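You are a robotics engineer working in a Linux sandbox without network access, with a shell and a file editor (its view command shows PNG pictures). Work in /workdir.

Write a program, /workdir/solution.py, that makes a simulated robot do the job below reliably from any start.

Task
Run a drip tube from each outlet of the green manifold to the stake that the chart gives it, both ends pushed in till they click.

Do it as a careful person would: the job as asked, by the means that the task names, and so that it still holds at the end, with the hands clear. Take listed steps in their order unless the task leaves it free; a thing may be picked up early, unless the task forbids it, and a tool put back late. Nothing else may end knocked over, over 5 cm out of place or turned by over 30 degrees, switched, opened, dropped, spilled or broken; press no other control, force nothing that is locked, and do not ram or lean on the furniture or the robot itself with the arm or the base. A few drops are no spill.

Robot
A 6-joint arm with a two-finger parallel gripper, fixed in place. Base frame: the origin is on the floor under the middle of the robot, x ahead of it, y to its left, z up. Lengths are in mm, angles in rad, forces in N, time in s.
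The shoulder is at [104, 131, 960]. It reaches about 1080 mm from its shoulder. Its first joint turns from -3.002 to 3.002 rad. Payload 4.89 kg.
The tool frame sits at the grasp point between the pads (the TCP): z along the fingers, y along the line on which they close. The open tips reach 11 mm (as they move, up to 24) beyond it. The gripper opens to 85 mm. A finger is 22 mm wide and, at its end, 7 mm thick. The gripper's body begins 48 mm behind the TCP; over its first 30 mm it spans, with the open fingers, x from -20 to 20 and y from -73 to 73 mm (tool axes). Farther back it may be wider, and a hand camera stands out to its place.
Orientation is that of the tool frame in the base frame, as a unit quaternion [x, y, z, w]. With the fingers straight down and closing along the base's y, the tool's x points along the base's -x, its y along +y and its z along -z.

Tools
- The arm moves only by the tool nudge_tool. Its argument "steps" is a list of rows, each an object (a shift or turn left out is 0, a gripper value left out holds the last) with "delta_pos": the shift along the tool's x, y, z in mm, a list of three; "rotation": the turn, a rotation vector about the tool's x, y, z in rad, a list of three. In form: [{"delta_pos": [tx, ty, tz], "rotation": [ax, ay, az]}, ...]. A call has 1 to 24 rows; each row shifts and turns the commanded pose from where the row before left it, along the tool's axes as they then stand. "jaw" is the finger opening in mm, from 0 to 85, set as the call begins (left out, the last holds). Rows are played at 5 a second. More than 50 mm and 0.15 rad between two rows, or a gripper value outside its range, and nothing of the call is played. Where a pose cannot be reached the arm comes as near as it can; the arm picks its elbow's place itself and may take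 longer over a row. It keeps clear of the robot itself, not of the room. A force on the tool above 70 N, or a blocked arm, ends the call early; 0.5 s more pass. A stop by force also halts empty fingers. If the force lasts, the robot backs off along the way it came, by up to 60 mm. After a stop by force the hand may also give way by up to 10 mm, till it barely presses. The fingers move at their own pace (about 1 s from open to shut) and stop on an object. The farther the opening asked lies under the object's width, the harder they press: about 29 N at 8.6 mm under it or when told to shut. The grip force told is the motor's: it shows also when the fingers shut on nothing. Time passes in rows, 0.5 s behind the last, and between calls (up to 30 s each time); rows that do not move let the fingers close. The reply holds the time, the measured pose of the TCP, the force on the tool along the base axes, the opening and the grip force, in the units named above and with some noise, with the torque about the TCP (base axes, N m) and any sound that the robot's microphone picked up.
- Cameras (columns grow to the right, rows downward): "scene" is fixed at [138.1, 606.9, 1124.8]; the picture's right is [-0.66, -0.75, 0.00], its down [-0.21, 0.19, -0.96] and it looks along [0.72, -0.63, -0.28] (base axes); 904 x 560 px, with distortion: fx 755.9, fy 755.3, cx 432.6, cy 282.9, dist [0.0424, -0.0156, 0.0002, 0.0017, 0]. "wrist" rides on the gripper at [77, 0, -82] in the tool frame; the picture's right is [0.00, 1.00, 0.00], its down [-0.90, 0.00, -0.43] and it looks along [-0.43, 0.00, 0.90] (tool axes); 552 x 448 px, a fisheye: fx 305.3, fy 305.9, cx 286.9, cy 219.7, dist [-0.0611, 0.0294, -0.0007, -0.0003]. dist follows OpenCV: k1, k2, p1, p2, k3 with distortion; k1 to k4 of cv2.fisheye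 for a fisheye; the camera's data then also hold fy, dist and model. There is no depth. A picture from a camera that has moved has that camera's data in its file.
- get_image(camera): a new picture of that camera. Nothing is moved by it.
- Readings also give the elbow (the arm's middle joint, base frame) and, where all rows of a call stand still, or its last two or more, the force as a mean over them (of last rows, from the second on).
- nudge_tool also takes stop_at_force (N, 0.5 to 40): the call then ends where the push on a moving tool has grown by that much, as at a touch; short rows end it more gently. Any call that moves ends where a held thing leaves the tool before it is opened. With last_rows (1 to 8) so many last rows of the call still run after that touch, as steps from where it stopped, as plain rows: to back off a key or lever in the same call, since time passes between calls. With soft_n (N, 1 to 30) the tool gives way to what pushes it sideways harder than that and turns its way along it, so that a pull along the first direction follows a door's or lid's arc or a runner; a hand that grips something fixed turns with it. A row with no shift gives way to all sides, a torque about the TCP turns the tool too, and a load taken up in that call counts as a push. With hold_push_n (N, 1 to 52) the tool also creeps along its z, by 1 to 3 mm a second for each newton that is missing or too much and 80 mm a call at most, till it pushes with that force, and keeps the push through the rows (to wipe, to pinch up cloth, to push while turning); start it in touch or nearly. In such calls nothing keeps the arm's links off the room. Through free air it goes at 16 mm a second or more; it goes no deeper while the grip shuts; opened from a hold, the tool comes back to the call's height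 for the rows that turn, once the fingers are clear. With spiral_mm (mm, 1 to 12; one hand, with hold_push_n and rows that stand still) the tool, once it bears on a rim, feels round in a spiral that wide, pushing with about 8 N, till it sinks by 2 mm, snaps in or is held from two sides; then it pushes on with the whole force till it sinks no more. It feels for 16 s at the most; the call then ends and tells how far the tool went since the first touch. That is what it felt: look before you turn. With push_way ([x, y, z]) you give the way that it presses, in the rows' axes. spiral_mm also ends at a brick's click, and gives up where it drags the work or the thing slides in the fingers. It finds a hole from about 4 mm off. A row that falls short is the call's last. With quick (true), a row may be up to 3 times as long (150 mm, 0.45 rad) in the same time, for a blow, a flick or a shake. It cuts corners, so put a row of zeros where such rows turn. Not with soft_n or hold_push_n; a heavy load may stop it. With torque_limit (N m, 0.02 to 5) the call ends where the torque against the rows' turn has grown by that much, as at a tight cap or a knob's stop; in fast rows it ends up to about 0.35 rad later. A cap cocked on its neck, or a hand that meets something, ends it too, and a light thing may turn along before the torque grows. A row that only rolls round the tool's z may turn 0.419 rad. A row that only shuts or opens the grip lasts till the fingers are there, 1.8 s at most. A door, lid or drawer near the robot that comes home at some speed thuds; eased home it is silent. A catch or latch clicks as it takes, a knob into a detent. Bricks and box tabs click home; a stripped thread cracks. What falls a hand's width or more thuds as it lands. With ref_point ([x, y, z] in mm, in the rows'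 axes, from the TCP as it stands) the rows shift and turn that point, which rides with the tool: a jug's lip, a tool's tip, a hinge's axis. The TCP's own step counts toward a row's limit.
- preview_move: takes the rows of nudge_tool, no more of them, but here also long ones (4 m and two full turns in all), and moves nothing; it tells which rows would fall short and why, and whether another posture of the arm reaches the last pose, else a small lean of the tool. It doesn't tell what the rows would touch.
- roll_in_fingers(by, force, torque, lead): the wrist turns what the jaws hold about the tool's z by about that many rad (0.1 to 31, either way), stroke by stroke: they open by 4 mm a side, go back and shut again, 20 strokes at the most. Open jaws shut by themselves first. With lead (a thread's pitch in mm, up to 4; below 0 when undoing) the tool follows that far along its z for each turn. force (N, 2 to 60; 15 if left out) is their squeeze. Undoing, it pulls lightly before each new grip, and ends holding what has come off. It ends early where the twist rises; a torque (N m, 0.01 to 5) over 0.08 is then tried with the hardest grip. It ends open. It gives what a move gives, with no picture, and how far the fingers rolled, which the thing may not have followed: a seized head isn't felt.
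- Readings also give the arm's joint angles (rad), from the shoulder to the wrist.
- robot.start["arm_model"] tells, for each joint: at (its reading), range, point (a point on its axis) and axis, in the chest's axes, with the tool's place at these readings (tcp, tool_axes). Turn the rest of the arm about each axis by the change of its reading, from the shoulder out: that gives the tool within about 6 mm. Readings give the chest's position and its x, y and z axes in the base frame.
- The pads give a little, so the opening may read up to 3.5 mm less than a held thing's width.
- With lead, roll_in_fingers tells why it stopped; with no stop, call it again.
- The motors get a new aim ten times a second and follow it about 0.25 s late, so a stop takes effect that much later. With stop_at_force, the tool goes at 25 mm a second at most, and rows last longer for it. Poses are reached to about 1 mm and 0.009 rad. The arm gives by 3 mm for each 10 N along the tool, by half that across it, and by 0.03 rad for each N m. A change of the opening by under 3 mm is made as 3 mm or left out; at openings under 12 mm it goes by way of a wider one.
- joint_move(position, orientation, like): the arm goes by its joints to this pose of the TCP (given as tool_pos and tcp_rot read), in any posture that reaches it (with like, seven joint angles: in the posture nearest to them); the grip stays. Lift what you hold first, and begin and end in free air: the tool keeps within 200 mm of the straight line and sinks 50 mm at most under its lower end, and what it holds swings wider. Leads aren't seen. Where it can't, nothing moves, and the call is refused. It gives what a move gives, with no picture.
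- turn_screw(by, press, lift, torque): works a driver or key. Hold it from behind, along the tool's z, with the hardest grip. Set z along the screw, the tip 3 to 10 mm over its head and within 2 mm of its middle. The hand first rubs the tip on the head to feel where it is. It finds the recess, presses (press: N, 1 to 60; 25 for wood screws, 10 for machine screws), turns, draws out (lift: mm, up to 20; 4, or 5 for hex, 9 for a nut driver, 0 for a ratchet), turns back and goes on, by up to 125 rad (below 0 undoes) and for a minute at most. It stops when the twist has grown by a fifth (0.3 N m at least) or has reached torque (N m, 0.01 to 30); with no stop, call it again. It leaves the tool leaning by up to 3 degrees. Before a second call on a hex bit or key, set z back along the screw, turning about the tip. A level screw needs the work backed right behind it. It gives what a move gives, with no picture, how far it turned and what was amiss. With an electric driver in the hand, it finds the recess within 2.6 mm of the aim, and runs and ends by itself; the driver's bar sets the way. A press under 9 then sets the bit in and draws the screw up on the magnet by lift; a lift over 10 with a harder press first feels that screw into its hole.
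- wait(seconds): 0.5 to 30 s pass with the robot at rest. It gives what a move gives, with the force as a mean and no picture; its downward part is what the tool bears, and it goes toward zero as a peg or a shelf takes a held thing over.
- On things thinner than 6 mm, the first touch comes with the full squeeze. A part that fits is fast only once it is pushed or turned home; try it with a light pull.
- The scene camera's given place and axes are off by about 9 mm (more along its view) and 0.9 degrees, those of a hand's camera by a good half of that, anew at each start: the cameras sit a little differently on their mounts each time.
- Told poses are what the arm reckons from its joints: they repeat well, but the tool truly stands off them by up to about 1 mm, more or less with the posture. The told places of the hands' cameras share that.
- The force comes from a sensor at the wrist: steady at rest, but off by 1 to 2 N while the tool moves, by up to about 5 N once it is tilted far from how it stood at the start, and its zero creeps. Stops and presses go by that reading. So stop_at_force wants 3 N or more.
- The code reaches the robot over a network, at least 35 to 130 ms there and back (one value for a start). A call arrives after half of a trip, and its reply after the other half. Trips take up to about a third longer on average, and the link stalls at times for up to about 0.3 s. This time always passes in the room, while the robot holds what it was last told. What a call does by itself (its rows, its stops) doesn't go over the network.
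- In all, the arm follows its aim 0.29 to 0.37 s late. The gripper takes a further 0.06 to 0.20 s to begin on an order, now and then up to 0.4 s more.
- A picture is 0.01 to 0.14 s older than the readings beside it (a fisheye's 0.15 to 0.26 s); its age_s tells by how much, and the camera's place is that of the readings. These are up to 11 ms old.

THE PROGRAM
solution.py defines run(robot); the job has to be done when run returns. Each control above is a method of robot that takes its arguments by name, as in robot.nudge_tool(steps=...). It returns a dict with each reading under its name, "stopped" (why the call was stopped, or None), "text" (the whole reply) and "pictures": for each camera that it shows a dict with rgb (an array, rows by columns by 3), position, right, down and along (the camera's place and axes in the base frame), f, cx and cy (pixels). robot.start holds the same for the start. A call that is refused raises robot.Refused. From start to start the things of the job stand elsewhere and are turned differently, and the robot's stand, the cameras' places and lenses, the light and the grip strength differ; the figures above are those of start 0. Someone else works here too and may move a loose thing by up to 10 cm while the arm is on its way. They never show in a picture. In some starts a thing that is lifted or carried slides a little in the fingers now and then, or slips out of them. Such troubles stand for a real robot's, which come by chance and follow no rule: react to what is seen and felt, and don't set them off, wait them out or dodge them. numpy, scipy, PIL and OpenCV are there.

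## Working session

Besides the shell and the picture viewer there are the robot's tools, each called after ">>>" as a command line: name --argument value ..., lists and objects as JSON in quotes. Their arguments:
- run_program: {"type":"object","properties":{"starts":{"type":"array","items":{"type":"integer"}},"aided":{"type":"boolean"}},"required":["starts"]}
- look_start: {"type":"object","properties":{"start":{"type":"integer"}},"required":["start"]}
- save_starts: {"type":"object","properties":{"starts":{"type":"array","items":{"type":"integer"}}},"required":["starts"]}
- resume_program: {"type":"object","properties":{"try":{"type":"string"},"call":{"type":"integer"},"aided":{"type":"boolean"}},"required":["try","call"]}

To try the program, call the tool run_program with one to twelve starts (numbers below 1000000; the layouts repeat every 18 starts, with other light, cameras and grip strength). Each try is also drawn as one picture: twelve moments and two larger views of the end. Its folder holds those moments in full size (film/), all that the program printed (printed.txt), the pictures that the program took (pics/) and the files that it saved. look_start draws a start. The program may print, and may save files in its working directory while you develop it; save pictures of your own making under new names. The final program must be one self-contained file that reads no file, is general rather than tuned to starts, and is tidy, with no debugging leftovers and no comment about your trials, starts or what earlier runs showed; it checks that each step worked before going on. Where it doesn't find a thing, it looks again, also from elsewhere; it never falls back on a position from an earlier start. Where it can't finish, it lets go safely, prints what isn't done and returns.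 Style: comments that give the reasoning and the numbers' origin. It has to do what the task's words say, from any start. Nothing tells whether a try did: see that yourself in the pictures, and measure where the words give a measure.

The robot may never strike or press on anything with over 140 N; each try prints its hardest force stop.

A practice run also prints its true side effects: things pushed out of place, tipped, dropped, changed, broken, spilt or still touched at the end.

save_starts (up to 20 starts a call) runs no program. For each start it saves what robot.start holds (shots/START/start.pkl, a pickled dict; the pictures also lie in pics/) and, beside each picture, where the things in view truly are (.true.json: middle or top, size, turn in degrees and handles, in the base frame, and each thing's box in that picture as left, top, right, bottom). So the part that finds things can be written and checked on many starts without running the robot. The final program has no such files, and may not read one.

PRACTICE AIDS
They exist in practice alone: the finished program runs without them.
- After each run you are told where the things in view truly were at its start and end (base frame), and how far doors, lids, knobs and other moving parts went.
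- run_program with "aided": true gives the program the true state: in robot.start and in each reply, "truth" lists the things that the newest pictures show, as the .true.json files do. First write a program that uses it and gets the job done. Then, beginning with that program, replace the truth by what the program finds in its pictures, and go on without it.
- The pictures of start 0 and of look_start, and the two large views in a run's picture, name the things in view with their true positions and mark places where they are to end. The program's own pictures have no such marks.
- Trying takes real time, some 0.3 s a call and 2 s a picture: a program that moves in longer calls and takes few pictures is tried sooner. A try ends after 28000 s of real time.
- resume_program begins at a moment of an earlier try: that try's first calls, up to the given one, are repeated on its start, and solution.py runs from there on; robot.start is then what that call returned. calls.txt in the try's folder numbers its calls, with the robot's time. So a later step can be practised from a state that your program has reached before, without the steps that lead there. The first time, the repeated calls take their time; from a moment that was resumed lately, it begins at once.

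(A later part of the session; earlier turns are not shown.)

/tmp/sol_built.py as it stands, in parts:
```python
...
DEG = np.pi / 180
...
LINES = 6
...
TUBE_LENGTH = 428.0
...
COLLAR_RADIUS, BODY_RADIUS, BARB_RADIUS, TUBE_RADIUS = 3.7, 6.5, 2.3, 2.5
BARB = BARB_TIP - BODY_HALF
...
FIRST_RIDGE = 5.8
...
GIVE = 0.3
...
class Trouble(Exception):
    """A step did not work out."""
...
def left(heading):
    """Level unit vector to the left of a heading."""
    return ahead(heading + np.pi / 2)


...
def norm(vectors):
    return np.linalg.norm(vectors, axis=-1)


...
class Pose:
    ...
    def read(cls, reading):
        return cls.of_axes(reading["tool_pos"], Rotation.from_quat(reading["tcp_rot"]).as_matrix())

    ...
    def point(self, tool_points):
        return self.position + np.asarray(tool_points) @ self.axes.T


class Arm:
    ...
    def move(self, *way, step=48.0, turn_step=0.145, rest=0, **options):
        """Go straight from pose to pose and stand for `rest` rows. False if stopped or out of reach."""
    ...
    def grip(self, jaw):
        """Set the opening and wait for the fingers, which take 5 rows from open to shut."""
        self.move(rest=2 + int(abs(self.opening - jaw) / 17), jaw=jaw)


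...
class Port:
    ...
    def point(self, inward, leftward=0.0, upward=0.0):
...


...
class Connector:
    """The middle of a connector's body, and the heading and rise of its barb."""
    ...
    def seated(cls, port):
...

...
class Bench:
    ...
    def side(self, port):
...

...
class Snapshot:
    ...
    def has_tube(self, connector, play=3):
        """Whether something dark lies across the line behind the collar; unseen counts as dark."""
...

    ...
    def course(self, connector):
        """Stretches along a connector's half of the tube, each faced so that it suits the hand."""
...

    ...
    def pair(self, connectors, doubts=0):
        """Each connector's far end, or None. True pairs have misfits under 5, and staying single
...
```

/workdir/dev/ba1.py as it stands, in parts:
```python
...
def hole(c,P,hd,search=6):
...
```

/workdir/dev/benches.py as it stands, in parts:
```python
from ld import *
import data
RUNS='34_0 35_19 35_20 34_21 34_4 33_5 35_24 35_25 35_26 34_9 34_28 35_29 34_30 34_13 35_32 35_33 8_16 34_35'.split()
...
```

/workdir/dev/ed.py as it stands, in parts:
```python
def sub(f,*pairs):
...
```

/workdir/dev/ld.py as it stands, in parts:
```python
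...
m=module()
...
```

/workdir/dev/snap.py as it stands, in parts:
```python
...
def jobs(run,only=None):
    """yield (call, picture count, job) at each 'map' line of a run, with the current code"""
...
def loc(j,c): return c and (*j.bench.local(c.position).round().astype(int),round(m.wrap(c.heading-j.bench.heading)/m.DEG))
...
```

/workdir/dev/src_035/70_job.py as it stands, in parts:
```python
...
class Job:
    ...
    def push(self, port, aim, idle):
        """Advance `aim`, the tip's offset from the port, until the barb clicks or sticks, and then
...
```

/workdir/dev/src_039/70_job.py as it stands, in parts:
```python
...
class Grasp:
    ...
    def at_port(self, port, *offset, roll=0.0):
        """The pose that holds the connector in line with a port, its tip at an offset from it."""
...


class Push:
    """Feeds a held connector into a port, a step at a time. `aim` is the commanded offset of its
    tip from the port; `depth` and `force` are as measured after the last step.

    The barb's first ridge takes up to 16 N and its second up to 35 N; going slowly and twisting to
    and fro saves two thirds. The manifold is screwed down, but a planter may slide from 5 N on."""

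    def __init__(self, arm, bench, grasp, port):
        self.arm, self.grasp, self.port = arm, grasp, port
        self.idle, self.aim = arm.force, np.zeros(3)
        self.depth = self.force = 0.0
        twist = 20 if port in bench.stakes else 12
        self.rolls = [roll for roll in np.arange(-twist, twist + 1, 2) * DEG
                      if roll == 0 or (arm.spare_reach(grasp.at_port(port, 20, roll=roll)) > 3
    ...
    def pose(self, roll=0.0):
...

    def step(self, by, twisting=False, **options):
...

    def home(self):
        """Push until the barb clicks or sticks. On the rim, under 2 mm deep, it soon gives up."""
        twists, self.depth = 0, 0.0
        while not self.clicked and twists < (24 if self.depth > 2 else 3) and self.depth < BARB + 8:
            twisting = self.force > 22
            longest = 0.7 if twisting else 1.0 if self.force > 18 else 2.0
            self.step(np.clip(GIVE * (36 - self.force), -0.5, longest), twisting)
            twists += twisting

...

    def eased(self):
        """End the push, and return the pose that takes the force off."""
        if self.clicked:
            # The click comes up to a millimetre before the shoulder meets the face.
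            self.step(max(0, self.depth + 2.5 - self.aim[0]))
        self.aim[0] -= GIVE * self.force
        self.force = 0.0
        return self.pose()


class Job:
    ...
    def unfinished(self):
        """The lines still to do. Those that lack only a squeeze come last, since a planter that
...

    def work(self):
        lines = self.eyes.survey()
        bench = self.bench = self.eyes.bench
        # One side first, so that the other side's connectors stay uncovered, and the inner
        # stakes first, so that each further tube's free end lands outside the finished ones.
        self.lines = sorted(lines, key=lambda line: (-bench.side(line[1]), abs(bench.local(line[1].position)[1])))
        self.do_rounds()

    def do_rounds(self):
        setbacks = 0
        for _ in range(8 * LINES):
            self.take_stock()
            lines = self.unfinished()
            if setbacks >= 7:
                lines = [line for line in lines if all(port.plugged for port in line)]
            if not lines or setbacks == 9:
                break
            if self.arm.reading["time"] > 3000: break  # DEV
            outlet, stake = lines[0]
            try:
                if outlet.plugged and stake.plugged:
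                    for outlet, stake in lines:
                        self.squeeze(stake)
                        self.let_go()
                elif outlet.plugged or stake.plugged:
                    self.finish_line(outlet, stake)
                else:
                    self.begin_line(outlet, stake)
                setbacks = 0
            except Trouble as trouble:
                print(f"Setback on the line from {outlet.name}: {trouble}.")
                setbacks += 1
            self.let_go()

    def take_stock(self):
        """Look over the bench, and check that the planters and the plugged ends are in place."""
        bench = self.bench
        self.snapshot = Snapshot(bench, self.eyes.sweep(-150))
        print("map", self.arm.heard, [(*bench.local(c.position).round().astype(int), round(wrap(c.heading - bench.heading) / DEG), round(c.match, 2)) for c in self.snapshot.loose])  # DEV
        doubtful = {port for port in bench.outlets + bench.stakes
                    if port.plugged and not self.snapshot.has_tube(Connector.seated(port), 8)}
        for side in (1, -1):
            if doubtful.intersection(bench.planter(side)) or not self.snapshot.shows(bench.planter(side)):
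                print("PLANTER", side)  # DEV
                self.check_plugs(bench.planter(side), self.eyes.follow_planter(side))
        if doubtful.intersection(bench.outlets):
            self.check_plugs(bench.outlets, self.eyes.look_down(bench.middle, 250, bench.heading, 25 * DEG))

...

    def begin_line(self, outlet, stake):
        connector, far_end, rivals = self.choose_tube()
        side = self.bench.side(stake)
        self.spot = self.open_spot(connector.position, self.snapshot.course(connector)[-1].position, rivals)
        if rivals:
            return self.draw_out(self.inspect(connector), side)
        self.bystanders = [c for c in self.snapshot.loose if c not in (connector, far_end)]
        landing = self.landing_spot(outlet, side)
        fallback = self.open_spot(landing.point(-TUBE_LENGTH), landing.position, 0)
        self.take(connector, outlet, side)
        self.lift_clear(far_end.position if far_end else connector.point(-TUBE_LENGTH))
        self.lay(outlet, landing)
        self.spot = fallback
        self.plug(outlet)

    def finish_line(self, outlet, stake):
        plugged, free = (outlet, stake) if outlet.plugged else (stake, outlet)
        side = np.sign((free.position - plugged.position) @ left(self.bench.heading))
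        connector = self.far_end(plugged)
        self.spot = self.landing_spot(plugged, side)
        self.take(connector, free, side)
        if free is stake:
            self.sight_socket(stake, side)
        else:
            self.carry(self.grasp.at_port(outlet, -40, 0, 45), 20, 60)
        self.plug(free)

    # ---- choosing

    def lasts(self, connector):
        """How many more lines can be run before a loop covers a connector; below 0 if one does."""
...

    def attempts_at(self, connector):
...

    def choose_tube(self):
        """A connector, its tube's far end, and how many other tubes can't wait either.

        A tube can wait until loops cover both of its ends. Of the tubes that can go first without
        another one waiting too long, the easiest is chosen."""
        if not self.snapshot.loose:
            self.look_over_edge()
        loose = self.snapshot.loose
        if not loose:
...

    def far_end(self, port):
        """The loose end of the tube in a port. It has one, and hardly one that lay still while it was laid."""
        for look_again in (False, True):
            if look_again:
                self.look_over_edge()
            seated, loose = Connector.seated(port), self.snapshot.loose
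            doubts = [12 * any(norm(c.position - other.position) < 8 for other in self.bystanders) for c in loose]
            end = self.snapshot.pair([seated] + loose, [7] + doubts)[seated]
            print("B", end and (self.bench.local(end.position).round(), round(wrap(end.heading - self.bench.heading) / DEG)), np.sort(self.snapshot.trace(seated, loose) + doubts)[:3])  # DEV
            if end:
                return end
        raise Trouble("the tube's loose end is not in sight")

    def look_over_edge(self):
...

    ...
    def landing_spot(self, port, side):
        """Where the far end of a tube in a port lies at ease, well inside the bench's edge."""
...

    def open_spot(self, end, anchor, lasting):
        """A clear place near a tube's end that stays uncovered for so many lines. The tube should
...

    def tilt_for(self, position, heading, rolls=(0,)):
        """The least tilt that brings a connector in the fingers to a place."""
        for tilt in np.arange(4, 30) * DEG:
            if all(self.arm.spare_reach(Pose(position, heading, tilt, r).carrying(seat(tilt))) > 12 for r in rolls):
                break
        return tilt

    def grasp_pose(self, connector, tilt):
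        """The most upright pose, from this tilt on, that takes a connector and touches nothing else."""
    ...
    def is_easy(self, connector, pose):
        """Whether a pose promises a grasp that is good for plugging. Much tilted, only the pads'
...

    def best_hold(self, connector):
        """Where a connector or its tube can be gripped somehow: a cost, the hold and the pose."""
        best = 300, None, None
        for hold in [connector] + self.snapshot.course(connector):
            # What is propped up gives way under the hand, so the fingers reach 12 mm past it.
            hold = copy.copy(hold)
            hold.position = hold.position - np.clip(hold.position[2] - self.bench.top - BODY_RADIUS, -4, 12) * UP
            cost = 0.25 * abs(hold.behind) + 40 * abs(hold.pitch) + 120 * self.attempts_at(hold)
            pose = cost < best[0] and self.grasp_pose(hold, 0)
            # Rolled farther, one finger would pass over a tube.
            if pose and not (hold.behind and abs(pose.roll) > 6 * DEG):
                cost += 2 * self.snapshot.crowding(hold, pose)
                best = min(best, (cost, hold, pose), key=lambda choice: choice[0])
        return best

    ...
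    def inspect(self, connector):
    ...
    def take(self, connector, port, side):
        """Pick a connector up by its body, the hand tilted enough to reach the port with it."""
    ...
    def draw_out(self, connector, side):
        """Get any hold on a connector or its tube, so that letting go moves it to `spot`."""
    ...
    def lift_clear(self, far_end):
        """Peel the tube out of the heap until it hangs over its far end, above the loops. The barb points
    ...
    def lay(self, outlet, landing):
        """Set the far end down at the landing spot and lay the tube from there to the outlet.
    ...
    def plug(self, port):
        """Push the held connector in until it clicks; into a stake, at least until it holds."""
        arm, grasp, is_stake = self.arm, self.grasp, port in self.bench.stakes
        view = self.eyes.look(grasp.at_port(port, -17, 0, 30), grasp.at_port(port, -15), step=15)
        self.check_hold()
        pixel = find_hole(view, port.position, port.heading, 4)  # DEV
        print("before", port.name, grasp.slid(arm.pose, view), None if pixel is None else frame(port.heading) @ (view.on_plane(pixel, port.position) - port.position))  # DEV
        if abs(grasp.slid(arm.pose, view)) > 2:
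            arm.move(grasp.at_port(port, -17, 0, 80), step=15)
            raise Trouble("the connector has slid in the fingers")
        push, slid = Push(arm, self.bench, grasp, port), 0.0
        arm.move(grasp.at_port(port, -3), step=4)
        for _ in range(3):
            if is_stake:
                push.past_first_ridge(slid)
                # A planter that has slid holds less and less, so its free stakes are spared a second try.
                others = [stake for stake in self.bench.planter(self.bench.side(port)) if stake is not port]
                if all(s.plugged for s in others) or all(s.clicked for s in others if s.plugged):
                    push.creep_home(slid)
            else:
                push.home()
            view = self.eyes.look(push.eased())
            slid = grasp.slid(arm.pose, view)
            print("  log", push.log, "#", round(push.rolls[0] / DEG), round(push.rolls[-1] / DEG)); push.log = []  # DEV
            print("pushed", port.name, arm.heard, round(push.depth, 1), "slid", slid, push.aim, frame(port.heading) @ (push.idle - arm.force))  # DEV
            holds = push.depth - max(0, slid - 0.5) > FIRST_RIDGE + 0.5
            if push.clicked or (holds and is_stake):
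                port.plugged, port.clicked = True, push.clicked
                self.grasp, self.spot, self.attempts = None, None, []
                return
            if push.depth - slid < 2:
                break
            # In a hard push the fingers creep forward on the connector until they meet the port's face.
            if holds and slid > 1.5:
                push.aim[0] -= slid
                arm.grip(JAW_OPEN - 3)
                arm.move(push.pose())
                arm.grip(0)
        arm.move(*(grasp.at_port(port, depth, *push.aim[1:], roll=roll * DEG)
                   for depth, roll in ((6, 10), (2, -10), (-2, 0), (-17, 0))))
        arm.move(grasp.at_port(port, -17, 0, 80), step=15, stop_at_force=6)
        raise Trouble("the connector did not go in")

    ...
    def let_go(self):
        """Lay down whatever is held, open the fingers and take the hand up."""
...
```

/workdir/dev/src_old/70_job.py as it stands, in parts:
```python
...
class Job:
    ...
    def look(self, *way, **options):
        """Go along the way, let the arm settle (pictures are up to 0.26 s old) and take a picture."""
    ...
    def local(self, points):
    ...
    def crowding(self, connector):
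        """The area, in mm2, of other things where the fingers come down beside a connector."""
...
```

```bash
cd /workdir/dev && cat ed.py && python3 - <<'EOF'
from ed import sub
s=open('src/70_job.py').read()
a=s.index('    def home(self):'); b=s.index('    def eased(self):')
s=s[:a]+'''    def enter(self):
        """Feel the tip into the hole. The rim stops it under 1 mm deep and the first ridge about 3 mm
        deep. A miss is mostly one of height, as the connector can pitch between the pads."""
        for offset in ((0, 0), (0, 1.8), (0, -1.8), (1.5, 0), (-1.5, 0), (0, 3.5), (0, -3.5)):
            self.aim[:] = -2, *offset
            self.step(0, step=4)
            while self.force < 2.5 and self.depth < 4.5:
                self.step(0.8, step=0.25)
            if self.depth > 1.2:
                return True
            self.step(-4)
        return False

    def press_home(self):
        """For the manifold, which is screwed down: push with up to 36 N until the barb clicks or sticks."""
        twists = 0
        while not self.clicked and twists < 24 and self.depth < BARB + 8:
            twisting = self.force > 18
            longest = 0.7 if twisting else 1.0 if self.force > 14 else 2.0
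            self.step(np.clip(GIVE * (36 - self.force), -0.5, longest), twisting)
            twists += twisting

    def twist_home(self, slid):
        """For a stake, whose planter may slide from 5 N on: twist all the way, and raise the force only
        while the barb sticks. A ridge yields within 4 mm; if the force lasts longer, the planter is sliding."""
        stuck, limit = 0, FIRST_RIDGE + 3 + slid
        while not self.clicked and stuck < 20 and self.depth < min(limit, BARB + 2.5 + slid):
            self.step(np.clip(GIVE * (3.5 + 0.7 * stuck - self.force), -0.5, 0.7), True)
            stuck += 1
            if self.force < 1.5:
                stuck, limit = 0, max(limit, self.depth + 4.5)

'''+s[b:]
a=s.index('        push, slid = Push('); b=s.index('            view = self.eyes.look(push.eased())')
s=s[:a]+'''        push, slid = Push(arm, self.bench, grasp, port), 0.0
        for _ in range(3 if push.enter() else 0):
            if is_stake:
                push.twist_home(slid)
            else:
                push.press_home()
'''+s[b:]
open('src/70_job.py','w').write(s)
sub('70_job.py',
('''    The barb's first ridge takes up to 16 N and its second up to 35 N; going slowly and twisting to
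    and fro saves two thirds. The manifold is screwed down, but a planter may slide from 5 N on."""''',
'''    The barb has two ridges. Pushed plainly, a tube's tight end takes up to 35 N and its easy end
    up to 15 N. Twisting slowly to and fro saves half of that or more."""'''),
('''            if push.depth - slid < 2:
                break
''',''),
('''                arm.move(push.pose())
                arm.grip(0)
''','''                arm.move(push.pose())
                arm.grip(0)
                push.step(0)
'''),
('''        arm.move(*(grasp.at_port(port, depth, *push.aim[1:], roll=roll * DEG)
                   for depth, roll in ((6, 10), (2, -10), (-2, 0), (-17, 0))))
''','''        print("  failed", push.log)  # DEV
        arm.move(*(grasp.at_port(port, depth, *push.aim[1:], roll=roll * DEG)
                   for depth, roll in ((6, 10), (2, -10), (-2, 0), (-17, 0)) if depth < push.depth))
'''),
('''        # One side first, so that the other side's connectors stay uncovered, and the inner
        # stakes first, so that each further tube's free end lands outside the finished ones.
        self.lines = sorted(lines, key=lambda line: (-bench.side(line[1]),''',
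'''        # The right side first, so that the tight ends on the left stay uncovered, and the inner
        # stakes first, so that each further tube's free end lands outside the finished ones.
        self.lines = sorted(lines, key=lambda line: (bench.side(line[1]),'''),
)
s=open('src/70_job.py').read()
a=s.index('    def choose_tube(self):'); b=s.index('    def far_end(self, port):')
s=s[:a]+'''    def just_laid_down(self, connector):
        return self.spot is not None and norm(connector.position - self.spot.position) < 40

    def is_tight(self, connector, far_end):
        """Whether this is the end for the manifold. The tubes are laid out with their tight ends to
        the left; one that the hand has turned round is known by where it laid the tight end down."""
        if self.just_laid_down(connector) or (far_end and self.just_laid_down(far_end)):
            return self.just_laid_down(connector)
        return (connector.position - far_end.position if far_end else connector.axis) @ left(self.bench.heading) > 0

    def choose_tube(self):
        """A connector for the manifold, its tube's far end, and how many other tubes can't wait either.

        A tube can wait until a loop covers its tight end. Of the tubes that can go first without
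        another one waiting too long, the easiest is chosen. After some failures, either end will do."""
        if not self.snapshot.loose:
            self.look_over_edge()
        loose = self.snapshot.loose
        if not loose:
            raise Trouble("no loose tube is in sight")
        partners = self.snapshot.pair(loose)
        loose = [c for c in loose if partners[c] or c.match > 0.85] or loose
        ends = [c for c in loose if self.is_tight(c, partners[c]) or len(self.attempts) > 3] or loose
        poses = {c: self.grasp_pose(c, 0) for c in ends}
        waits = {c: max(0, self.lasts(c)) if poses[c] else 0 for c in ends}
        due = next((wait for turn, wait in enumerate(sorted(waits.values())) if wait <= turn), LINES)

        def cost(c):
            # In the unit of crowding. What was laid down last lies on top, where others would hook it.
            depth, _, height = self.bench.local(c.position)
            easy = self.is_easy(c, poses[c])
            effort = 2 * self.snapshot.crowding(c, poses[c]) + 7 * abs(poses[c].roll) / DEG if easy else 150 + self.best_hold(c)[0]
            return (effort + 200 * self.attempts_at(c) + 100 * (partners[c] is None) + 500 * max(0, 0.88 - c.match)
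                    + 4 * abs(height - BODY_RADIUS) + 700 * (waits[c] > due) + 25 * waits[c] - 0.1 * depth
                    - 200 * self.just_laid_down(c))

        best = min(ends, key=cost)
        print("A", self.bench.local(best.position).round(), partners[best] and self.bench.local(partners[best].position).round(), round(cost(best)), poses[best] and self.snapshot.crowding(best, poses[best]), "wait", waits[best], sorted(waits.values()))  # DEV
        urgent = [c for c in ends if waits[c] == 0]
        return best, partners[best], len(urgent) - 1 if best in urgent and len(self.attempts) < 3 else 0

'''+s[b:]
open('src/70_job.py','w').write(s)
EOF
python3 build.py && cat t_pairpic.py t_draw.py
```

```text
def sub(f,*pairs):
    s=open('/workdir/dev/src/'+f).read()
    for a,b in pairs:
        assert s.count(a)==1,(f,a,s.count(a)); s=s.replace(a,b)
    open('/workdir/dev/src/'+f,'w').write(s)
# RUN:mapcall:sceneindex ... -> scene picture after the lift beside the next overhead mosaic
from snap import *
rows=[]
for arg in sys.argv[1:]:
    run,call,k=arg.split(':'); 
    sc=cv2.imread(picfiles(rundir(run),'scene')[int(k)])
    for c,p,j in jobs(run,lambda k,c,j:c==int(call)):
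        im,px=ortho(j,0.8)
        for x in j.snapshot.loose: cv2.circle(im,px(x.position),10,(0,0,255),1)
        rows.append(np.hstack([cv2.resize(sc,(633,392),interpolation=cv2.INTER_AREA),im]))
cv2.imwrite('/tmp/o.png',np.vstack(rows))
from snap import *
class Stop(Exception): pass
ims=[]
for arg in sys.argv[1:]:
    run,calls=arg.split(':'); calls=[int(x) for x in calls.split(',')]
    for c,p,j in jobs(run,lambda k,c,j:c in calls):
        print('==',run,c,[q.name for q in j.bench.outlets+j.bench.stakes if q.plugged!=j.snapshot.has_tube(m.Connector.seated(q),8)]); t=time.time()
        im,px=ortho(j,1.0); o,s=j.unfinished()[0]
        if o.plugged: con=j.far_end(o); j.spot=j.landing_spot(o,j.bench.side(s))
        else:
            con,far,r=j.choose_tube(); j.spot=j.open_spot(con.position,j.snapshot.course(con)[-1].position,r); print('rivals',r,loc(j,j.spot),time.time()-t)
        def close_on(hold,pose,side): cv2.circle(im,px(hold.position),12,(0,0,255),2); print('hold',round(pose.tilt/m.DEG),round(pose.roll/m.DEG)); raise Stop
        def come_down(pose,jaw): cv2.circle(im,px(pose.point([0,0,23])),12,(255,0,255),2); raise Stop
        j.close_on=close_on; j.come_down=come_down
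        for x in [con]+[x for x in j.snapshot.loose if x is not con and (j.grasp_pose(x,0) is None or j.snapshot.crowding(x,j.grasp_pose(x,0))>35)]:
            for q in j.snapshot.course(x): cv2.circle(im,px(q.position),1,(0,255,255),-1)
            try: print(loc(j,x),end=' '); j.draw_out(x,1)
            except (Stop,m.Trouble) as e: print(e,end='')
        cv2.arrowedLine(im,px(con.position),px(j.spot.position),(0,255,0),1); print(time.time()-t)
        ims.append(cv2.resize(im,None,fx=.8,fy=.8,interpolation=cv2.INTER_AREA))
if len(ims)%2: ims.append(ims[0]*0)
cv2.imwrite('/tmp/o.png',np.vstack([np.hstack(ims[i:i+2]) for i in range(0,len(ims),2)]))
import resource; print('MB',resource.getrusage(0).ru_maxrss//1024)
```

```bash
cd /workdir/dev && python3 - <<'EOF'
from ed import sub
sub('70_job.py',
('''        setbacks = 0
        for _ in range(8 * LINES):
            self.take_stock()
            lines = self.unfinished()
            if setbacks >= 7:
                lines = [line for line in lines if all(port.plugged for port in line)]
            if not lines or setbacks == 9:
                break
''','''        """After 8 rounds without a new click only the squeezes are still tried, and after 10 it gives up."""
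        clicks = fruitless = 0
        while fruitless < 10:
            self.take_stock()
            lines = [line for line in self.unfinished() if fruitless < 8 or all(port.plugged for port in line)]
            if not lines:
                break
'''),
('''                setbacks = 0
            except Trouble as trouble:
                print(f"Setback on the line from {outlet.name}: {trouble}.")
                setbacks += 1
            self.let_go()
''','''            except Trouble as trouble:
                print(f"Setback on the line from {outlet.name}: {trouble}.")
            self.let_go()
            count = sum(port.clicked for line in self.lines for port in line)
            clicks, fruitless = max(clicks, count), 0 if count > clicks else fruitless + 1
'''),
('''                    if port.plugged and not self.snapshot.has_tube(Connector.seated(port), 8)}''',
'''                    if port.plugged and not (port.clicked and self.snapshot.has_tube(Connector.seated(port), 8))}'''),
('''> 3000: break''','''> 3600: break'''),
)
EOF
python3 build.py && cat > t_first.py <<'EOF'
from snap import *
from benches import RUNS
class Stop(Exception): pass
for S in map(int,sys.argv[1:]):
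    run=RUNS[S] if S!=16 else '38_34'
    for c,p,j in jobs(run,lambda k,c,j:k==0):
        b=j.bench; j.lines=sorted(j.lines,key=lambda line:(b.side(line[1]),abs(b.local(line[1].position)[1])))
        print('==',S,end=' '); con,far,r=j.choose_tube(); j.spot=j.open_spot(con.position,j.snapshot.course(con)[-1].position,r)
        def close_on(hold,pose,side): print('   hold',round(pose.tilt/m.DEG),round(pose.roll/m.DEG),'spot',loc(j,j.spot)); raise Stop
        def come_down(pose,jaw): raise Stop
        j.close_on=close_on; j.come_down=come_down
        if r or not j.is_easy(con,j.grasp_pose(con,0)):
            try: print('   rivals',r,end=' '); j.draw_out(con,1)
            except (Stop,m.Trouble) as e: print(e,end='')
        break
EOF
(python3 t_first.py 0 1 2 3 4 5 6 7 8 > /tmp/a.txt 2>&1 & python3 t_first.py 9 10 11 12 13 14 15 16 17 > /tmp/b.txt 2>&1; wait); cat /tmp/a.txt /tmp/b.txt | sed -E 's/\[c[0-9]+ p[0-9]+ [0-9]+s\] //; s/ +/ /g'
```

```text
== 0 A [-60. 264. 6.] [ -62. -194. 6.] 106 0 wait 4 [3, 3, 4, 4, 6, 6]
== 1 A [-43. 199. 6.] [ -72. -221. 6.] 79 0 wait 3 [3, 3, 4, 4, 6, 6]
== 2 A [-190. 98. 6.] [-109. -338. 6.] 94 0 wait 3 [3, 3, 4, 5, 6, 6]
== 3 A [-168. 211. 6.] [-103. -242. 6.] 92 0 wait 3 [3, 3, 4, 5, 6, 6]
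== 4 A [-171. 137. 6.] [-138. -315. 6.] 92 0 wait 3 [3, 3, 4, 4, 6, 6]
== 5 A [-46. 266. 6.] [-165. -159. 6.] 105 0 wait 4 [3, 3, 4, 4, 4, 6]
== 6 A [-21. 300. 6.] [ -44. -143. 6.] 174 None wait 0 [0, 3, 4, 4, 5, 6]
 rivals 0 draw 22 67 [-23. 237. 6.]
 hold 41 -5 spot (-110, 320, 6, 90)
== 7 A [-65. 290. 6.] [ -57. -168. 6.] 106 0 wait 4 [3, 3, 4, 6, 6, 6]
== 8 A [-142. 90. 6.] [-166. -367. 6.] 89 0 wait 3 [3, 3, 3, 4, 5, 6]
== 9 A [-106. 190. 6.] [ -85. -262. 6.] 86 0 wait 3 [3, 3, 4, 4, 6, 6]
== 10 A [-40. 200. 6.] [ -47. -246. 6.] 454 None wait 0 [0, 3, 3, 4, 5, 6]
 rivals 0 rake 10 [-33. 134. 2.] 32
== 11 A [-64. 296. 6.] [-111. -154. 6.] 203 None wait 0 [0, 3, 3, 4, 4, 6]
 rivals 0 draw 47 187 [-49. 112. 6.]
 hold 4 -5 spot (-130, 320, 6, 90)
== 12 A [-53. 146. 6.] [ -13. -294. 6.] 80 0 wait 3 [3, 3, 4, 4, 4, 6]
== 13 A [-57. 227. 6.] [ -59. -224. 6.] 231 0 wait 3 [3, 3, 3, 4, 4, 6]
 rivals 0 draw 0 0 [-57. 227. 6.]
 hold 4 -20 spot (-170, 240, 6, 90)
== 14 A [-91. 193. 6.] [-183. -252. 6.] 84 0 wait 3 [3, 3, 4, 4, 6, 6]
== 15 A [-76. 236. 6.] [-125. -219. 6.] 83 0 wait 3 [3, 3, 3, 3, 5, 6]
== 16 A [-119. 149. 6.] [-115. -309. 6.] 87 0 wait 3 [3, 3, 5, 6, 6, 6]
== 17 A [ -8. 195. 6.] [ -83. -243. 6.] 368 None wait 0 [0, 3, 3, 4, 5, 6]
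 rivals 0 draw 217 163 [-43. 37. 6.]
 hold 14 -5 spot (-130, 200, 6, 90)
```

```bash
cd /workdir/dev && python3 - <<'EOF'
from ed import sub
s=open('src/70_job.py').read()
a=s.index('    def begin_line(self'); b=s.index('    def finish_line(self')
s=s[:a]+'''    def begin_line(self, outlet, stake):
        """Plug a tube's tight end into the outlet, or first bring it into the open."""
        connector, far_end, rivals = self.choose_tube()
        side = self.bench.side(stake)
        if not self.is_handy(connector) and self.is_handy(far_end):
            landing = self.fetch(far_end, connector, outlet, 1)
            self.let_go()
            self.spot = landing
        elif rivals:
            self.spot = self.spot_beside(connector, rivals)
            self.draw_out(self.inspect(connector), side)
        else:
            self.fetch(connector, far_end, outlet, side)
            self.plug(outlet)

    def fetch(self, connector, far_end, outlet, side):
        """Bring a connector to an outlet, its tube laid out to one side. Returns where that ends."""
        self.bystanders = [c for c in self.snapshot.loose if c not in (connector, far_end)]
        landing = self.landing_spot(outlet, side)
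        fallback = self.open_spot(landing.point(-TUBE_LENGTH), landing.position, 0)
        self.spot = self.spot_beside(connector, 0)
        self.take(connector, outlet, side)
        self.lift_clear(far_end.position if far_end else connector.point(-TUBE_LENGTH))
        self.lay(outlet, landing)
        self.spot = fallback
        return landing

'''+s[b:]
open('src/70_job.py','w').write(s)
sub('70_job.py',
('''            easy = self.is_easy(c, poses[c])
            effort = 2 * self.snapshot.crowding(c, poses[c]) + 7 * abs(poses[c].roll) / DEG if easy else 150 + self.best_hold(c)[0]
''','''            if self.is_easy(c, poses[c]):
                effort = 2 * self.snapshot.crowding(c, poses[c]) + 7 * abs(poses[c].roll) / DEG
            else:
                effort = 150 if self.is_handy(partners[c]) else 150 + self.best_hold(c)[0]
'''),
('''    def tilt_for(self''','''    def spot_beside(self, connector, lasting):
        return self.open_spot(connector.position, self.snapshot.course(connector)[-1].position, lasting)

    def tilt_for(self'''),
('''    def best_hold(self''','''    def is_handy(self, connector):
        return bool(connector) and self.lasts(connector) >= 0 and self.is_easy(connector, self.grasp_pose(connector, 0))

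    def best_hold(self'''),
)
EOF
python3 build.py && cat t_fake.py brief.py
```

```text
# drive the handling code against a trivial kinematic stand-in, to catch slips of the pen
from snap import *
class Fake:
    def __init__(s,j): s.j=j; s.p=j.arm.aim.position.copy(); s.A=j.arm.aim.axes.copy(); s.o=22; s.w=12.8
    def nudge_tool(s,steps,jaw=None,**k):
        assert 0<len(steps)<=24
        for r in steps:
            assert m.norm(r['delta_pos'])<=50 and m.norm(r.get('rotation',[0]))<=.15,r
            s.p=s.p+s.A@r['delta_pos']; s.A=s.A@m.Rotation.from_rotvec(r.get('rotation',[0,0,0])).as_matrix()
        if jaw is not None: s.o=max(jaw,s.w)
        q=m.Pose.of_axes(s.p,s.A); print('   ',len(steps),s.j.bench.local(q.point([0,0,23.4])).round(),round(m.wrap(q.heading-s.j.bench.heading)/m.DEG),round(q.tilt/m.DEG),round(q.roll/m.DEG),jaw,k.get('stop_at_force'),round(s.j.bench.hand_room(q,s.o)))
        return dict(tool_pos=s.p,tcp_rot=m.Rotation.from_matrix(s.A).as_quat(),opening=s.o,stopped=None,text="",contact_force=[0,0,0])
for run,call,w in (('33_13',45,12.8),('33_0',492,4.2)):
  for c,p,j in jobs(run,lambda k,c,j:c==call):
    f=j.arm.robot=Fake(j); f.w=w; j.eyes.look=lambda *a,**k:j.snapshot.views[0]
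    con,far,r=j.choose_tube(); j.spot=j.open_spot(con.position,j.snapshot.course(con)[-1].position,r); j.draw_out(con,1); j.let_go()
    if run=='33_13': f.w=0; j.rake(far); j.let_go()
import sys,re
from replay import rundir
import glob
for r in [x for a in sys.argv[1:] for x in ([a] if '_' in a else [a+'_'+d.split('start')[1] for d in sorted(glob.glob(f'/workdir/runs/{int(a):03d}_*'))])]:
    print('==',r); out=[]; last={}
    for l in open(rundir(r)+'/out.txt'):
        if '] ' not in l: print(l,end=''); continue
        h,t=l.strip().split('] ',1); h=' '.join(h[1:].split()[:2]); w=t.split()[0]; t=re.sub(' +',' ',t); last[w]=t
        if w=='pushed': out.append(('o' if 'outlet' in t else 's')+re.search(r'\d',t)[0]+('' if 'snap' in t else '?'))
        elif w=='squeeze': out.append('Q'+re.search(r'\d',t)[0])
        elif w in('draw','rake'): out.append('<'+t[:22].replace('[','').replace('.','')+'>')
        elif w=='squeezed': out[-1]+='!' if 'snap' in t else '.'
        elif 'into the open first' in t: pass
        elif w in('Setback','Stopped:','Not','All','The','XX'):
            k=last.get('A') or last.get('B') or ''
            print(' '.join(out),'|',h,t.replace('Setback on the line from outlet','SB')[:70],'|',k[:50],'|',last.get('take','')[5:60]); out=[]
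        elif w=='map': last={}
        elif w=='PLANTER': out.append('P')
```

>>> run_program --starts '[46,53,24,65,49,50,20,44]'

```text
start 46: the program ran to its end; ended at 2318 s after 929 calls; force stops 0; side effects: none; picture: runs/041_start46/film.png
truly, at the start (base frame, mm): drip tube middle [601.0, -50.0, 747.0]; tube connector middle [543.0, 163.0, 749.0], turned -147.0 degrees; tube connector middle [566.0, -271.0, 749.0], turned -20.0 degrees; drip tube middle [587.0, 127.0, 747.0]; tube connector middle [653.0, 348.0, 749.0], turned -21.0 degrees; tube connector middle [529.0, -94.0, 749.0], turned 177.0 degrees; drip tube middle [639.0, -14.0, 747.0]; tube connector middle [671.0, 199.0, 749.0], turned 10.0 degrees; tube connector middle [512.0, -193.0, 749.0], turned 144.0 degrees; drip tube middle [706.0, 162.0, 746.0]; tube connector middle [767.0, 379.0, 749.0], turned -26.0 degrees; tube connector middle [672.0, -64.0, 749.0], turned 173.0 degrees; drip tube middle [705.0, -16.0, 745.0]; tube connector middle [741.0, 212.0, 749.0], turned 154.0 degrees; tube connector middle [694.0, -246.0, 749.0], turned 8.0 degrees; drip tube middle [762.0, 33.0, 746.0]
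truly, at the end (base frame, mm): drip tube middle [669.0, 244.0, 791.0]; tube connector middle [789.0, 146.0, 782.0], turned -69.0 degrees; tube connector middle [771.0, 328.0, 844.0], turned 92.0 degrees; drip tube middle [680.0, -33.0, 779.0]; tube connector middle [787.0, 74.0, 782.0], turned -88.0 degrees; tube connector middle [781.0, -137.0, 844.0], turned -96.0 degrees; drip tube middle [675.0, -99.0, 785.0]; tube connector middle [784.0, 2.0, 782.0], turned -92.0 degrees; tube connector middle [778.0, -209.0, 844.0], turned -93.0 degrees; drip tube middle [694.0, 249.0, 794.0]; tube connector middle [789.0, 111.0, 782.0], turned -86.0 degrees; tube connector middle [778.0, 400.0, 844.0], turned 88.0 degrees; drip tube middle [674.0, -156.0, 796.0]; tube connector middle [783.0, -34.0, 782.0], turned -16.0 degrees; tube connector middle [775.0, -280.0, 844.0], turned -96.0 degrees; drip tube middle [677.0, 154.0, 776.0]

start 53: the program ran to its end; ended at 2905 s after 1138 calls; force stops 0; side effects: none; picture: runs/041_start53/film.png
truly, at the start (base frame, mm): drip tube middle [742.0, 141.0, 744.0]; tube connector middle [688.0, 366.0, 746.0], turned 16.0 degrees; tube connector middle [801.0, -82.0, 746.0], turned -155.0 degrees; drip tube middle [646.0, 52.0, 743.0]; tube connector middle [637.0, 282.0, 746.0], turned 8.0 degrees; tube connector middle [662.0, -179.0, 746.0], turned 155.0 degrees; drip tube middle [691.0, -54.0, 743.0]; tube connector middle [641.0, 164.0, 746.0], turned 36.0 degrees; tube connector middle [677.0, -279.0, 746.0], turned -1.0 degrees; drip tube middle [692.0, 41.0, 746.0]; tube connector middle [581.0, 244.0, 748.0], turned -146.0 degrees; tube connector middle [827.0, -144.0, 746.0], turned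 44.0 degrees; drip tube middle [763.0, 16.0, 743.0]; tube connector middle [802.0, 241.0, 746.0], turned 169.0 degrees; tube connector middle [766.0, -206.0, 746.0], turned 178.0 degrees; drip tube middle [734.0, -13.0, 746.0]
truly, at the end (base frame, mm): drip tube middle [702.0, 222.0, 787.0]; tube connector middle [785.0, 369.0, 841.0], turned -82.0 degrees; tube connector middle [811.0, 99.0, 779.0], turned -86.0 degrees; drip tube middle [725.0, -127.0, 782.0]; tube connector middle [821.0, -9.0, 779.0], turned -76.0 degrees; tube connector middle [840.0, -219.0, 841.0], turned -91.0 degrees; drip tube middle [708.0, 116.0, 777.0]; tube connector middle [816.0, 27.0, 779.0], turned 69.0 degrees; tube connector middle [807.0, 226.0, 841.0], turned 108.0 degrees; drip tube middle [732.0, -178.0, 794.0]; tube connector middle [846.0, -290.0, 841.0], turned -86.0 degrees; tube connector middle [825.0, -44.0, 779.0], turned -83.0 degrees; drip tube middle [723.0, -61.0, 776.0]; tube connector middle [814.0, 63.0, 779.0], turned 91.0 degrees; tube connector middle [834.0, -147.0, 841.0], turned 106.0 degrees; drip tube middle [690.0, 217.0, 791.0]

start 24: the program ran to its end; ended at 2398 s after 959 calls; force stops 0; side effects: none; picture: runs/041_start24/film.png
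truly, at the start (base frame, mm): drip tube middle [430.0, -355.0, 746.0]; tube connector middle [359.0, -145.0, 749.0], turned -149.0 degrees; tube connector middle [393.0, -568.0, 749.0], turned -36.0 degrees; drip tube middle [460.0, -358.0, 746.0]; tube connector middle [459.0, -128.0, 749.0], turned 63.0 degrees; tube connector middle [430.0, -586.0, 749.0], turned 66.0 degrees; drip tube middle [527.0, -433.0, 747.0]; tube connector middle [541.0, -205.0, 749.0], turned 37.0 degrees; tube connector middle [513.0, -645.0, 751.0], turned -35.0 degrees; drip tube middle [515.0, -235.0, 747.0]; tube connector middle [564.0, -11.0, 749.0], turned 168.0 degrees; tube connector middle [481.0, -461.0, 749.0], turned -1.0 degrees; drip tube middle [523.0, -343.0, 747.0]; tube connector middle [517.0, -112.0, 749.0], turned 3.0 degrees; tube connector middle [550.0, -572.0, 749.0], turned -117.0 degrees; drip tube middle [578.0, -270.0, 746.0]
truly, at the end (base frame, mm): drip tube middle [520.0, -155.0, 798.0]; tube connector middle [616.0, -298.0, 782.0], turned 79.0 degrees; tube connector middle [616.0, -12.0, 844.0], turned 97.0 degrees; drip tube middle [516.0, -570.0, 798.0]; tube connector middle [622.0, -442.0, 783.0], turned 86.0 degrees; tube connector middle [620.0, -683.0, 845.0], turned -82.0 degrees; drip tube middle [512.0, -510.0, 785.0]; tube connector middle [621.0, -406.0, 783.0], turned -76.0 degrees; tube connector middle [609.0, -612.0, 844.0], turned -90.0 degrees; drip tube middle [516.0, -265.0, 781.0]; tube connector middle [620.0, -370.0, 782.0], turned 91.0 degrees; tube connector middle [618.0, -155.0, 844.0], turned 92.0 degrees; drip tube middle [506.0, -174.0, 786.0]; tube connector middle [615.0, -262.0, 782.0], turned -78.0 degrees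; tube connector middle [616.0, -83.0, 844.0], turned 100.0 degrees; drip tube middle [509.0, -439.0, 777.0]

start 65: the program ran to its end; ended at 2104 s after 844 calls; force stops 0; side effects: none; picture: runs/041_start65/film.png
truly, at the start (base frame, mm): drip tube middle [660.0, 102.0, 736.0]; tube connector middle [628.0, 330.0, 739.0], turned -175.0 degrees; tube connector middle [655.0, -127.0, 739.0], turned 45.0 degrees; drip tube middle [699.0, 98.0, 736.0]; tube connector middle [718.0, 328.0, 739.0], turned 18.0 degrees; tube connector middle [686.0, -132.0, 739.0], turned 140.0 degrees; drip tube middle [727.0, -48.0, 736.0]; tube connector middle [731.0, 181.0, 739.0], turned -11.0 degrees; tube connector middle [755.0, -277.0, 739.0], turned -171.0 degrees; drip tube middle [771.0, 101.0, 738.0]; tube connector middle [825.0, 324.0, 740.0], turned -111.0 degrees; tube connector middle [736.0, -122.0, 739.0], turned 20.0 degrees; drip tube middle [828.0, 38.0, 736.0]; tube connector middle [805.0, 268.0, 739.0], turned 48.0 degrees; tube connector middle [855.0, -191.0, 739.0], turned 121.0 degrees; drip tube middle [832.0, 153.0, 737.0]
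truly, at the end (base frame, mm): drip tube middle [773.0, 275.0, 780.0]; tube connector middle [889.0, 140.0, 773.0], turned 68.0 degrees; tube connector middle [851.0, 420.0, 834.0], turned 101.0 degrees; drip tube middle [791.0, -132.0, 788.0]; tube connector middle [895.0, -5.0, 773.0], turned -82.0 degrees; tube connector middle [896.0, -250.0, 834.0], turned -86.0 degrees; drip tube middle [783.0, -85.0, 778.0]; tube connector middle [893.0, 31.0, 773.0], turned -72.0 degrees; tube connector middle [887.0, -179.0, 834.0], turned -87.0 degrees; drip tube middle [770.0, 273.0, 779.0]; tube connector middle [887.0, 175.0, 773.0], turned -85.0 degrees; tube connector middle [854.0, 348.0, 834.0], turned 97.0 degrees; drip tube middle [775.0, 180.0, 771.0]; tube connector middle [892.0, 67.0, 773.0], turned -88.0 degrees; tube connector middle [856.0, 276.0, 834.0], turned -87.0 degrees; drip tube middle [782.0, -15.0, 768.0]

start 49: the program ran to its end; ended at 2896 s after 1155 calls; force stops 0; side effects: none; picture: runs/041_start49/film.png
truly, at the start (base frame, mm): drip tube middle [512.0, 293.0, 739.0]; tube connector middle [317.0, 412.0, 741.0], turned -111.0 degrees; tube connector middle [675.0, 133.0, 741.0], turned 40.0 degrees; drip tube middle [395.0, 493.0, 738.0]; tube connector middle [272.0, 681.0, 741.0], turned 42.0 degrees; tube connector middle [452.0, 277.0, 741.0], turned -161.0 degrees; drip tube middle [634.0, 410.0, 738.0]; tube connector middle [495.0, 595.0, 741.0], turned 84.0 degrees; tube connector middle [771.0, 224.0, 741.0], turned 170.0 degrees; drip tube middle [437.0, 518.0, 738.0]; tube connector middle [292.0, 697.0, 741.0], turned 61.0 degrees; tube connector middle [581.0, 337.0, 741.0], turned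 141.0 degrees; drip tube middle [516.0, 448.0, 738.0]; tube connector middle [374.0, 630.0, 741.0], turned -148.0 degrees; tube connector middle [664.0, 273.0, 741.0], turned 12.0 degrees; drip tube middle [514.0, 488.0, 738.0]
truly, at the end (base frame, mm): drip tube middle [620.0, 295.0, 791.0]; tube connector middle [629.0, 464.0, 774.0], turned 131.0 degrees; tube connector middle [775.0, 254.0, 836.0], turned 128.0 degrees; drip tube middle [357.0, 598.0, 779.0]; tube connector middle [511.0, 600.0, 774.0], turned -45.0 degrees; tube connector middle [377.0, 726.0, 836.0], turned 138.0 degrees; drip tube middle [546.0, 387.0, 770.0]; tube connector middle [558.0, 546.0, 774.0], turned 128.0 degrees; tube connector middle [685.0, 366.0, 836.0], turned 136.0 degrees; drip tube middle [362.0, 620.0, 793.0]; tube connector middle [533.0, 573.0, 774.0], turned 111.0 degrees; tube connector middle [338.0, 787.0, 836.0], turned 124.0 degrees; drip tube middle [421.0, 530.0, 770.0]; tube connector middle [582.0, 519.0, 774.0], turned 127.0 degrees; tube connector middle [417.0, 666.0, 836.0], turned 133.0 degrees; drip tube middle [585.0, 333.0, 779.0]

start 50: the program ran to its end; ended at 2019 s after 797 calls; force stops 0; side effects: none; picture: runs/041_start50/film.png
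truly, at the start (base frame, mm): drip tube middle [675.0, -57.0, 734.0]; tube connector middle [669.0, 167.0, 737.0], turned 17.0 degrees; tube connector middle [612.0, -276.0, 737.0], turned 157.0 degrees; drip tube middle [733.0, -8.0, 734.0]; tube connector middle [741.0, 223.0, 737.0], turned 18.0 degrees; tube connector middle [700.0, -236.0, 737.0], turned 163.0 degrees; drip tube middle [745.0, -221.0, 735.0]; tube connector middle [761.0, 9.0, 737.0], turned -40.0 degrees; tube connector middle [728.0, -452.0, 737.0], turned 172.0 degrees; drip tube middle [782.0, -58.0, 735.0]; tube connector middle [808.0, 171.0, 737.0], turned 167.0 degrees; tube connector middle [777.0, -288.0, 737.0], turned 2.0 degrees; drip tube middle [757.0, -122.0, 734.0]; tube connector middle [825.0, 97.0, 737.0], turned 144.0 degrees; tube connector middle [703.0, -343.0, 737.0], turned 166.0 degrees; drip tube middle [838.0, -70.0, 734.0]
truly, at the end (base frame, mm): drip tube middle [800.0, 87.0, 780.0]; tube connector middle [894.0, -50.0, 770.0], turned -86.0 degrees; tube connector middle [900.0, 226.0, 832.0], turned 101.0 degrees; drip tube middle [750.0, -296.0, 785.0]; tube connector middle [881.0, -193.0, 770.0], turned 25.0 degrees; tube connector middle [829.0, -430.0, 832.0], turned -104.0 degrees; drip tube middle [793.0, -10.0, 768.0]; tube connector middle [887.0, -122.0, 770.0], turned 33.0 degrees; tube connector middle [907.0, 82.0, 832.0], turned 98.0 degrees; drip tube middle [755.0, -248.0, 776.0]; tube connector middle [885.0, -158.0, 770.0], turned 84.0 degrees; tube connector middle [841.0, -359.0, 832.0], turned 85.0 degrees; drip tube middle [767.0, -181.0, 767.0]; tube connector middle [891.0, -86.0, 770.0], turned -61.0 degrees; tube connector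 middle [853.0, -288.0, 832.0], turned -108.0 degrees; drip tube middle [787.0, 78.0, 779.0]

start 20: the program ran to its end; ended at 1880 s after 770 calls; force stops 0; side effects: none; picture: runs/041_start20/film.png
truly, at the start (base frame, mm): drip tube middle [644.0, -141.0, 735.0]; tube connector middle [626.0, 87.0, 737.0], turned -172.0 degrees; tube connector middle [675.0, -370.0, 737.0], turned 3.0 degrees; drip tube middle [631.0, -57.0, 734.0]; tube connector middle [572.0, 162.0, 737.0], turned -168.0 degrees; tube connector middle [619.0, -283.0, 737.0], turned 143.0 degrees; drip tube middle [728.0, -147.0, 735.0]; tube connector middle [669.0, 72.0, 737.0], turned -141.0 degrees; tube connector middle [720.0, -372.0, 737.0], turned -14.0 degrees; drip tube middle [715.0, 21.0, 734.0]; tube connector middle [721.0, 252.0, 737.0], turned 33.0 degrees; tube connector middle [710.0, -210.0, 737.0], turned 80.0 degrees; drip tube middle [741.0, -35.0, 736.0]; tube connector middle [768.0, 193.0, 737.0], turned 172.0 degrees; tube connector middle [765.0, -259.0, 737.0], turned 16.0 degrees; drip tube middle [761.0, 50.0, 735.0]
truly, at the end (base frame, mm): drip tube middle [743.0, 154.0, 781.0]; tube connector middle [846.0, 14.0, 770.0], turned 80.0 degrees; tube connector middle [835.0, 294.0, 832.0], turned 94.0 degrees; drip tube middle [729.0, 140.0, 778.0]; tube connector middle [848.0, 50.0, 770.0], turned 74.0 degrees; tube connector middle [837.0, 222.0, 832.0], turned 96.0 degrees; drip tube middle [722.0, -133.0, 765.0]; tube connector middle [844.0, -22.0, 770.0], turned 83.0 degrees; tube connector middle [799.0, -238.0, 832.0], turned 106.0 degrees; drip tube middle [715.0, -202.0, 775.0]; tube connector middle [838.0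, -94.0, 770.0], turned -62.0 degrees; tube connector middle [803.0, -310.0, 832.0], turned -90.0 degrees; drip tube middle [736.0, 54.0, 767.0]; tube connector middle [840.0, -58.0, 770.0], turned -78.0 degrees; tube connector middle [838.0, 149.0, 832.0], turned 101.0 degrees; drip tube middle [718.0, -254.0, 787.0]

start 44: the program ran to its end; ended at 2201 s after 874 calls; force stops 0; side effects: none; picture: runs/041_start44/film.png
truly, at the start (base frame, mm): drip tube middle [750.0, -10.0, 745.0]; tube connector middle [759.0, 221.0, 748.0], turned 136.0 degrees; tube connector middle [741.0, -241.0, 748.0], turned 155.0 degrees; drip tube middle [631.0, 265.0, 745.0]; tube connector middle [718.0, 475.0, 748.0], turned 153.0 degrees; tube connector middle [615.0, 42.0, 748.0], turned -178.0 degrees; drip tube middle [678.0, -48.0, 745.0]; tube connector middle [670.0, 183.0, 748.0], turned 166.0 degrees; tube connector middle [686.0, -279.0, 748.0], turned 154.0 degrees; drip tube middle [726.0, 196.0, 745.0]; tube connector middle [737.0, 427.0, 748.0], turned 23.0 degrees; tube connector middle [713.0, -35.0, 748.0], turned 94.0 degrees; drip tube middle [764.0, 42.0, 748.0]; tube connector middle [724.0, 268.0, 749.0], turned -14.0 degrees; tube connector middle [762.0, -187.0, 748.0], turned 169.0 degrees; drip tube middle [774.0, 121.0, 745.0]
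truly, at the end (base frame, mm): drip tube middle [720.0, -120.0, 796.0]; tube connector middle [815.0, 13.0, 782.0], turned -82.0 degrees; tube connector middle [831.0, -236.0, 843.0], turned -83.0 degrees; drip tube middle [706.0, 193.0, 780.0]; tube connector middle [809.0, 85.0, 782.0], turned 86.0 degrees; tube connector middle [812.0, 299.0, 843.0], turned 105.0 degrees; drip tube middle [711.0, -73.0, 785.0]; tube connector middle [812.0, 49.0, 782.0], turned 5.0 degrees; tube connector middle [820.0, -165.0, 843.0], turned -86.0 degrees; drip tube middle [699.0, 291.0, 794.0]; tube connector middle [801.0, 157.0, 782.0], turned 92.0 degrees; tube connector middle [790.0, 441.0, 843.0], turned 100.0 degrees; drip tube middle [706.0, -6.0, 777.0]; tube connector middle [805.0, 121.0, 781.0], turned -76.0 degrees; tube connector middle [808.0, -94.0, 843.0], turned -88.0 degrees; drip tube middle [689.0, 276.0, 784.0]
```

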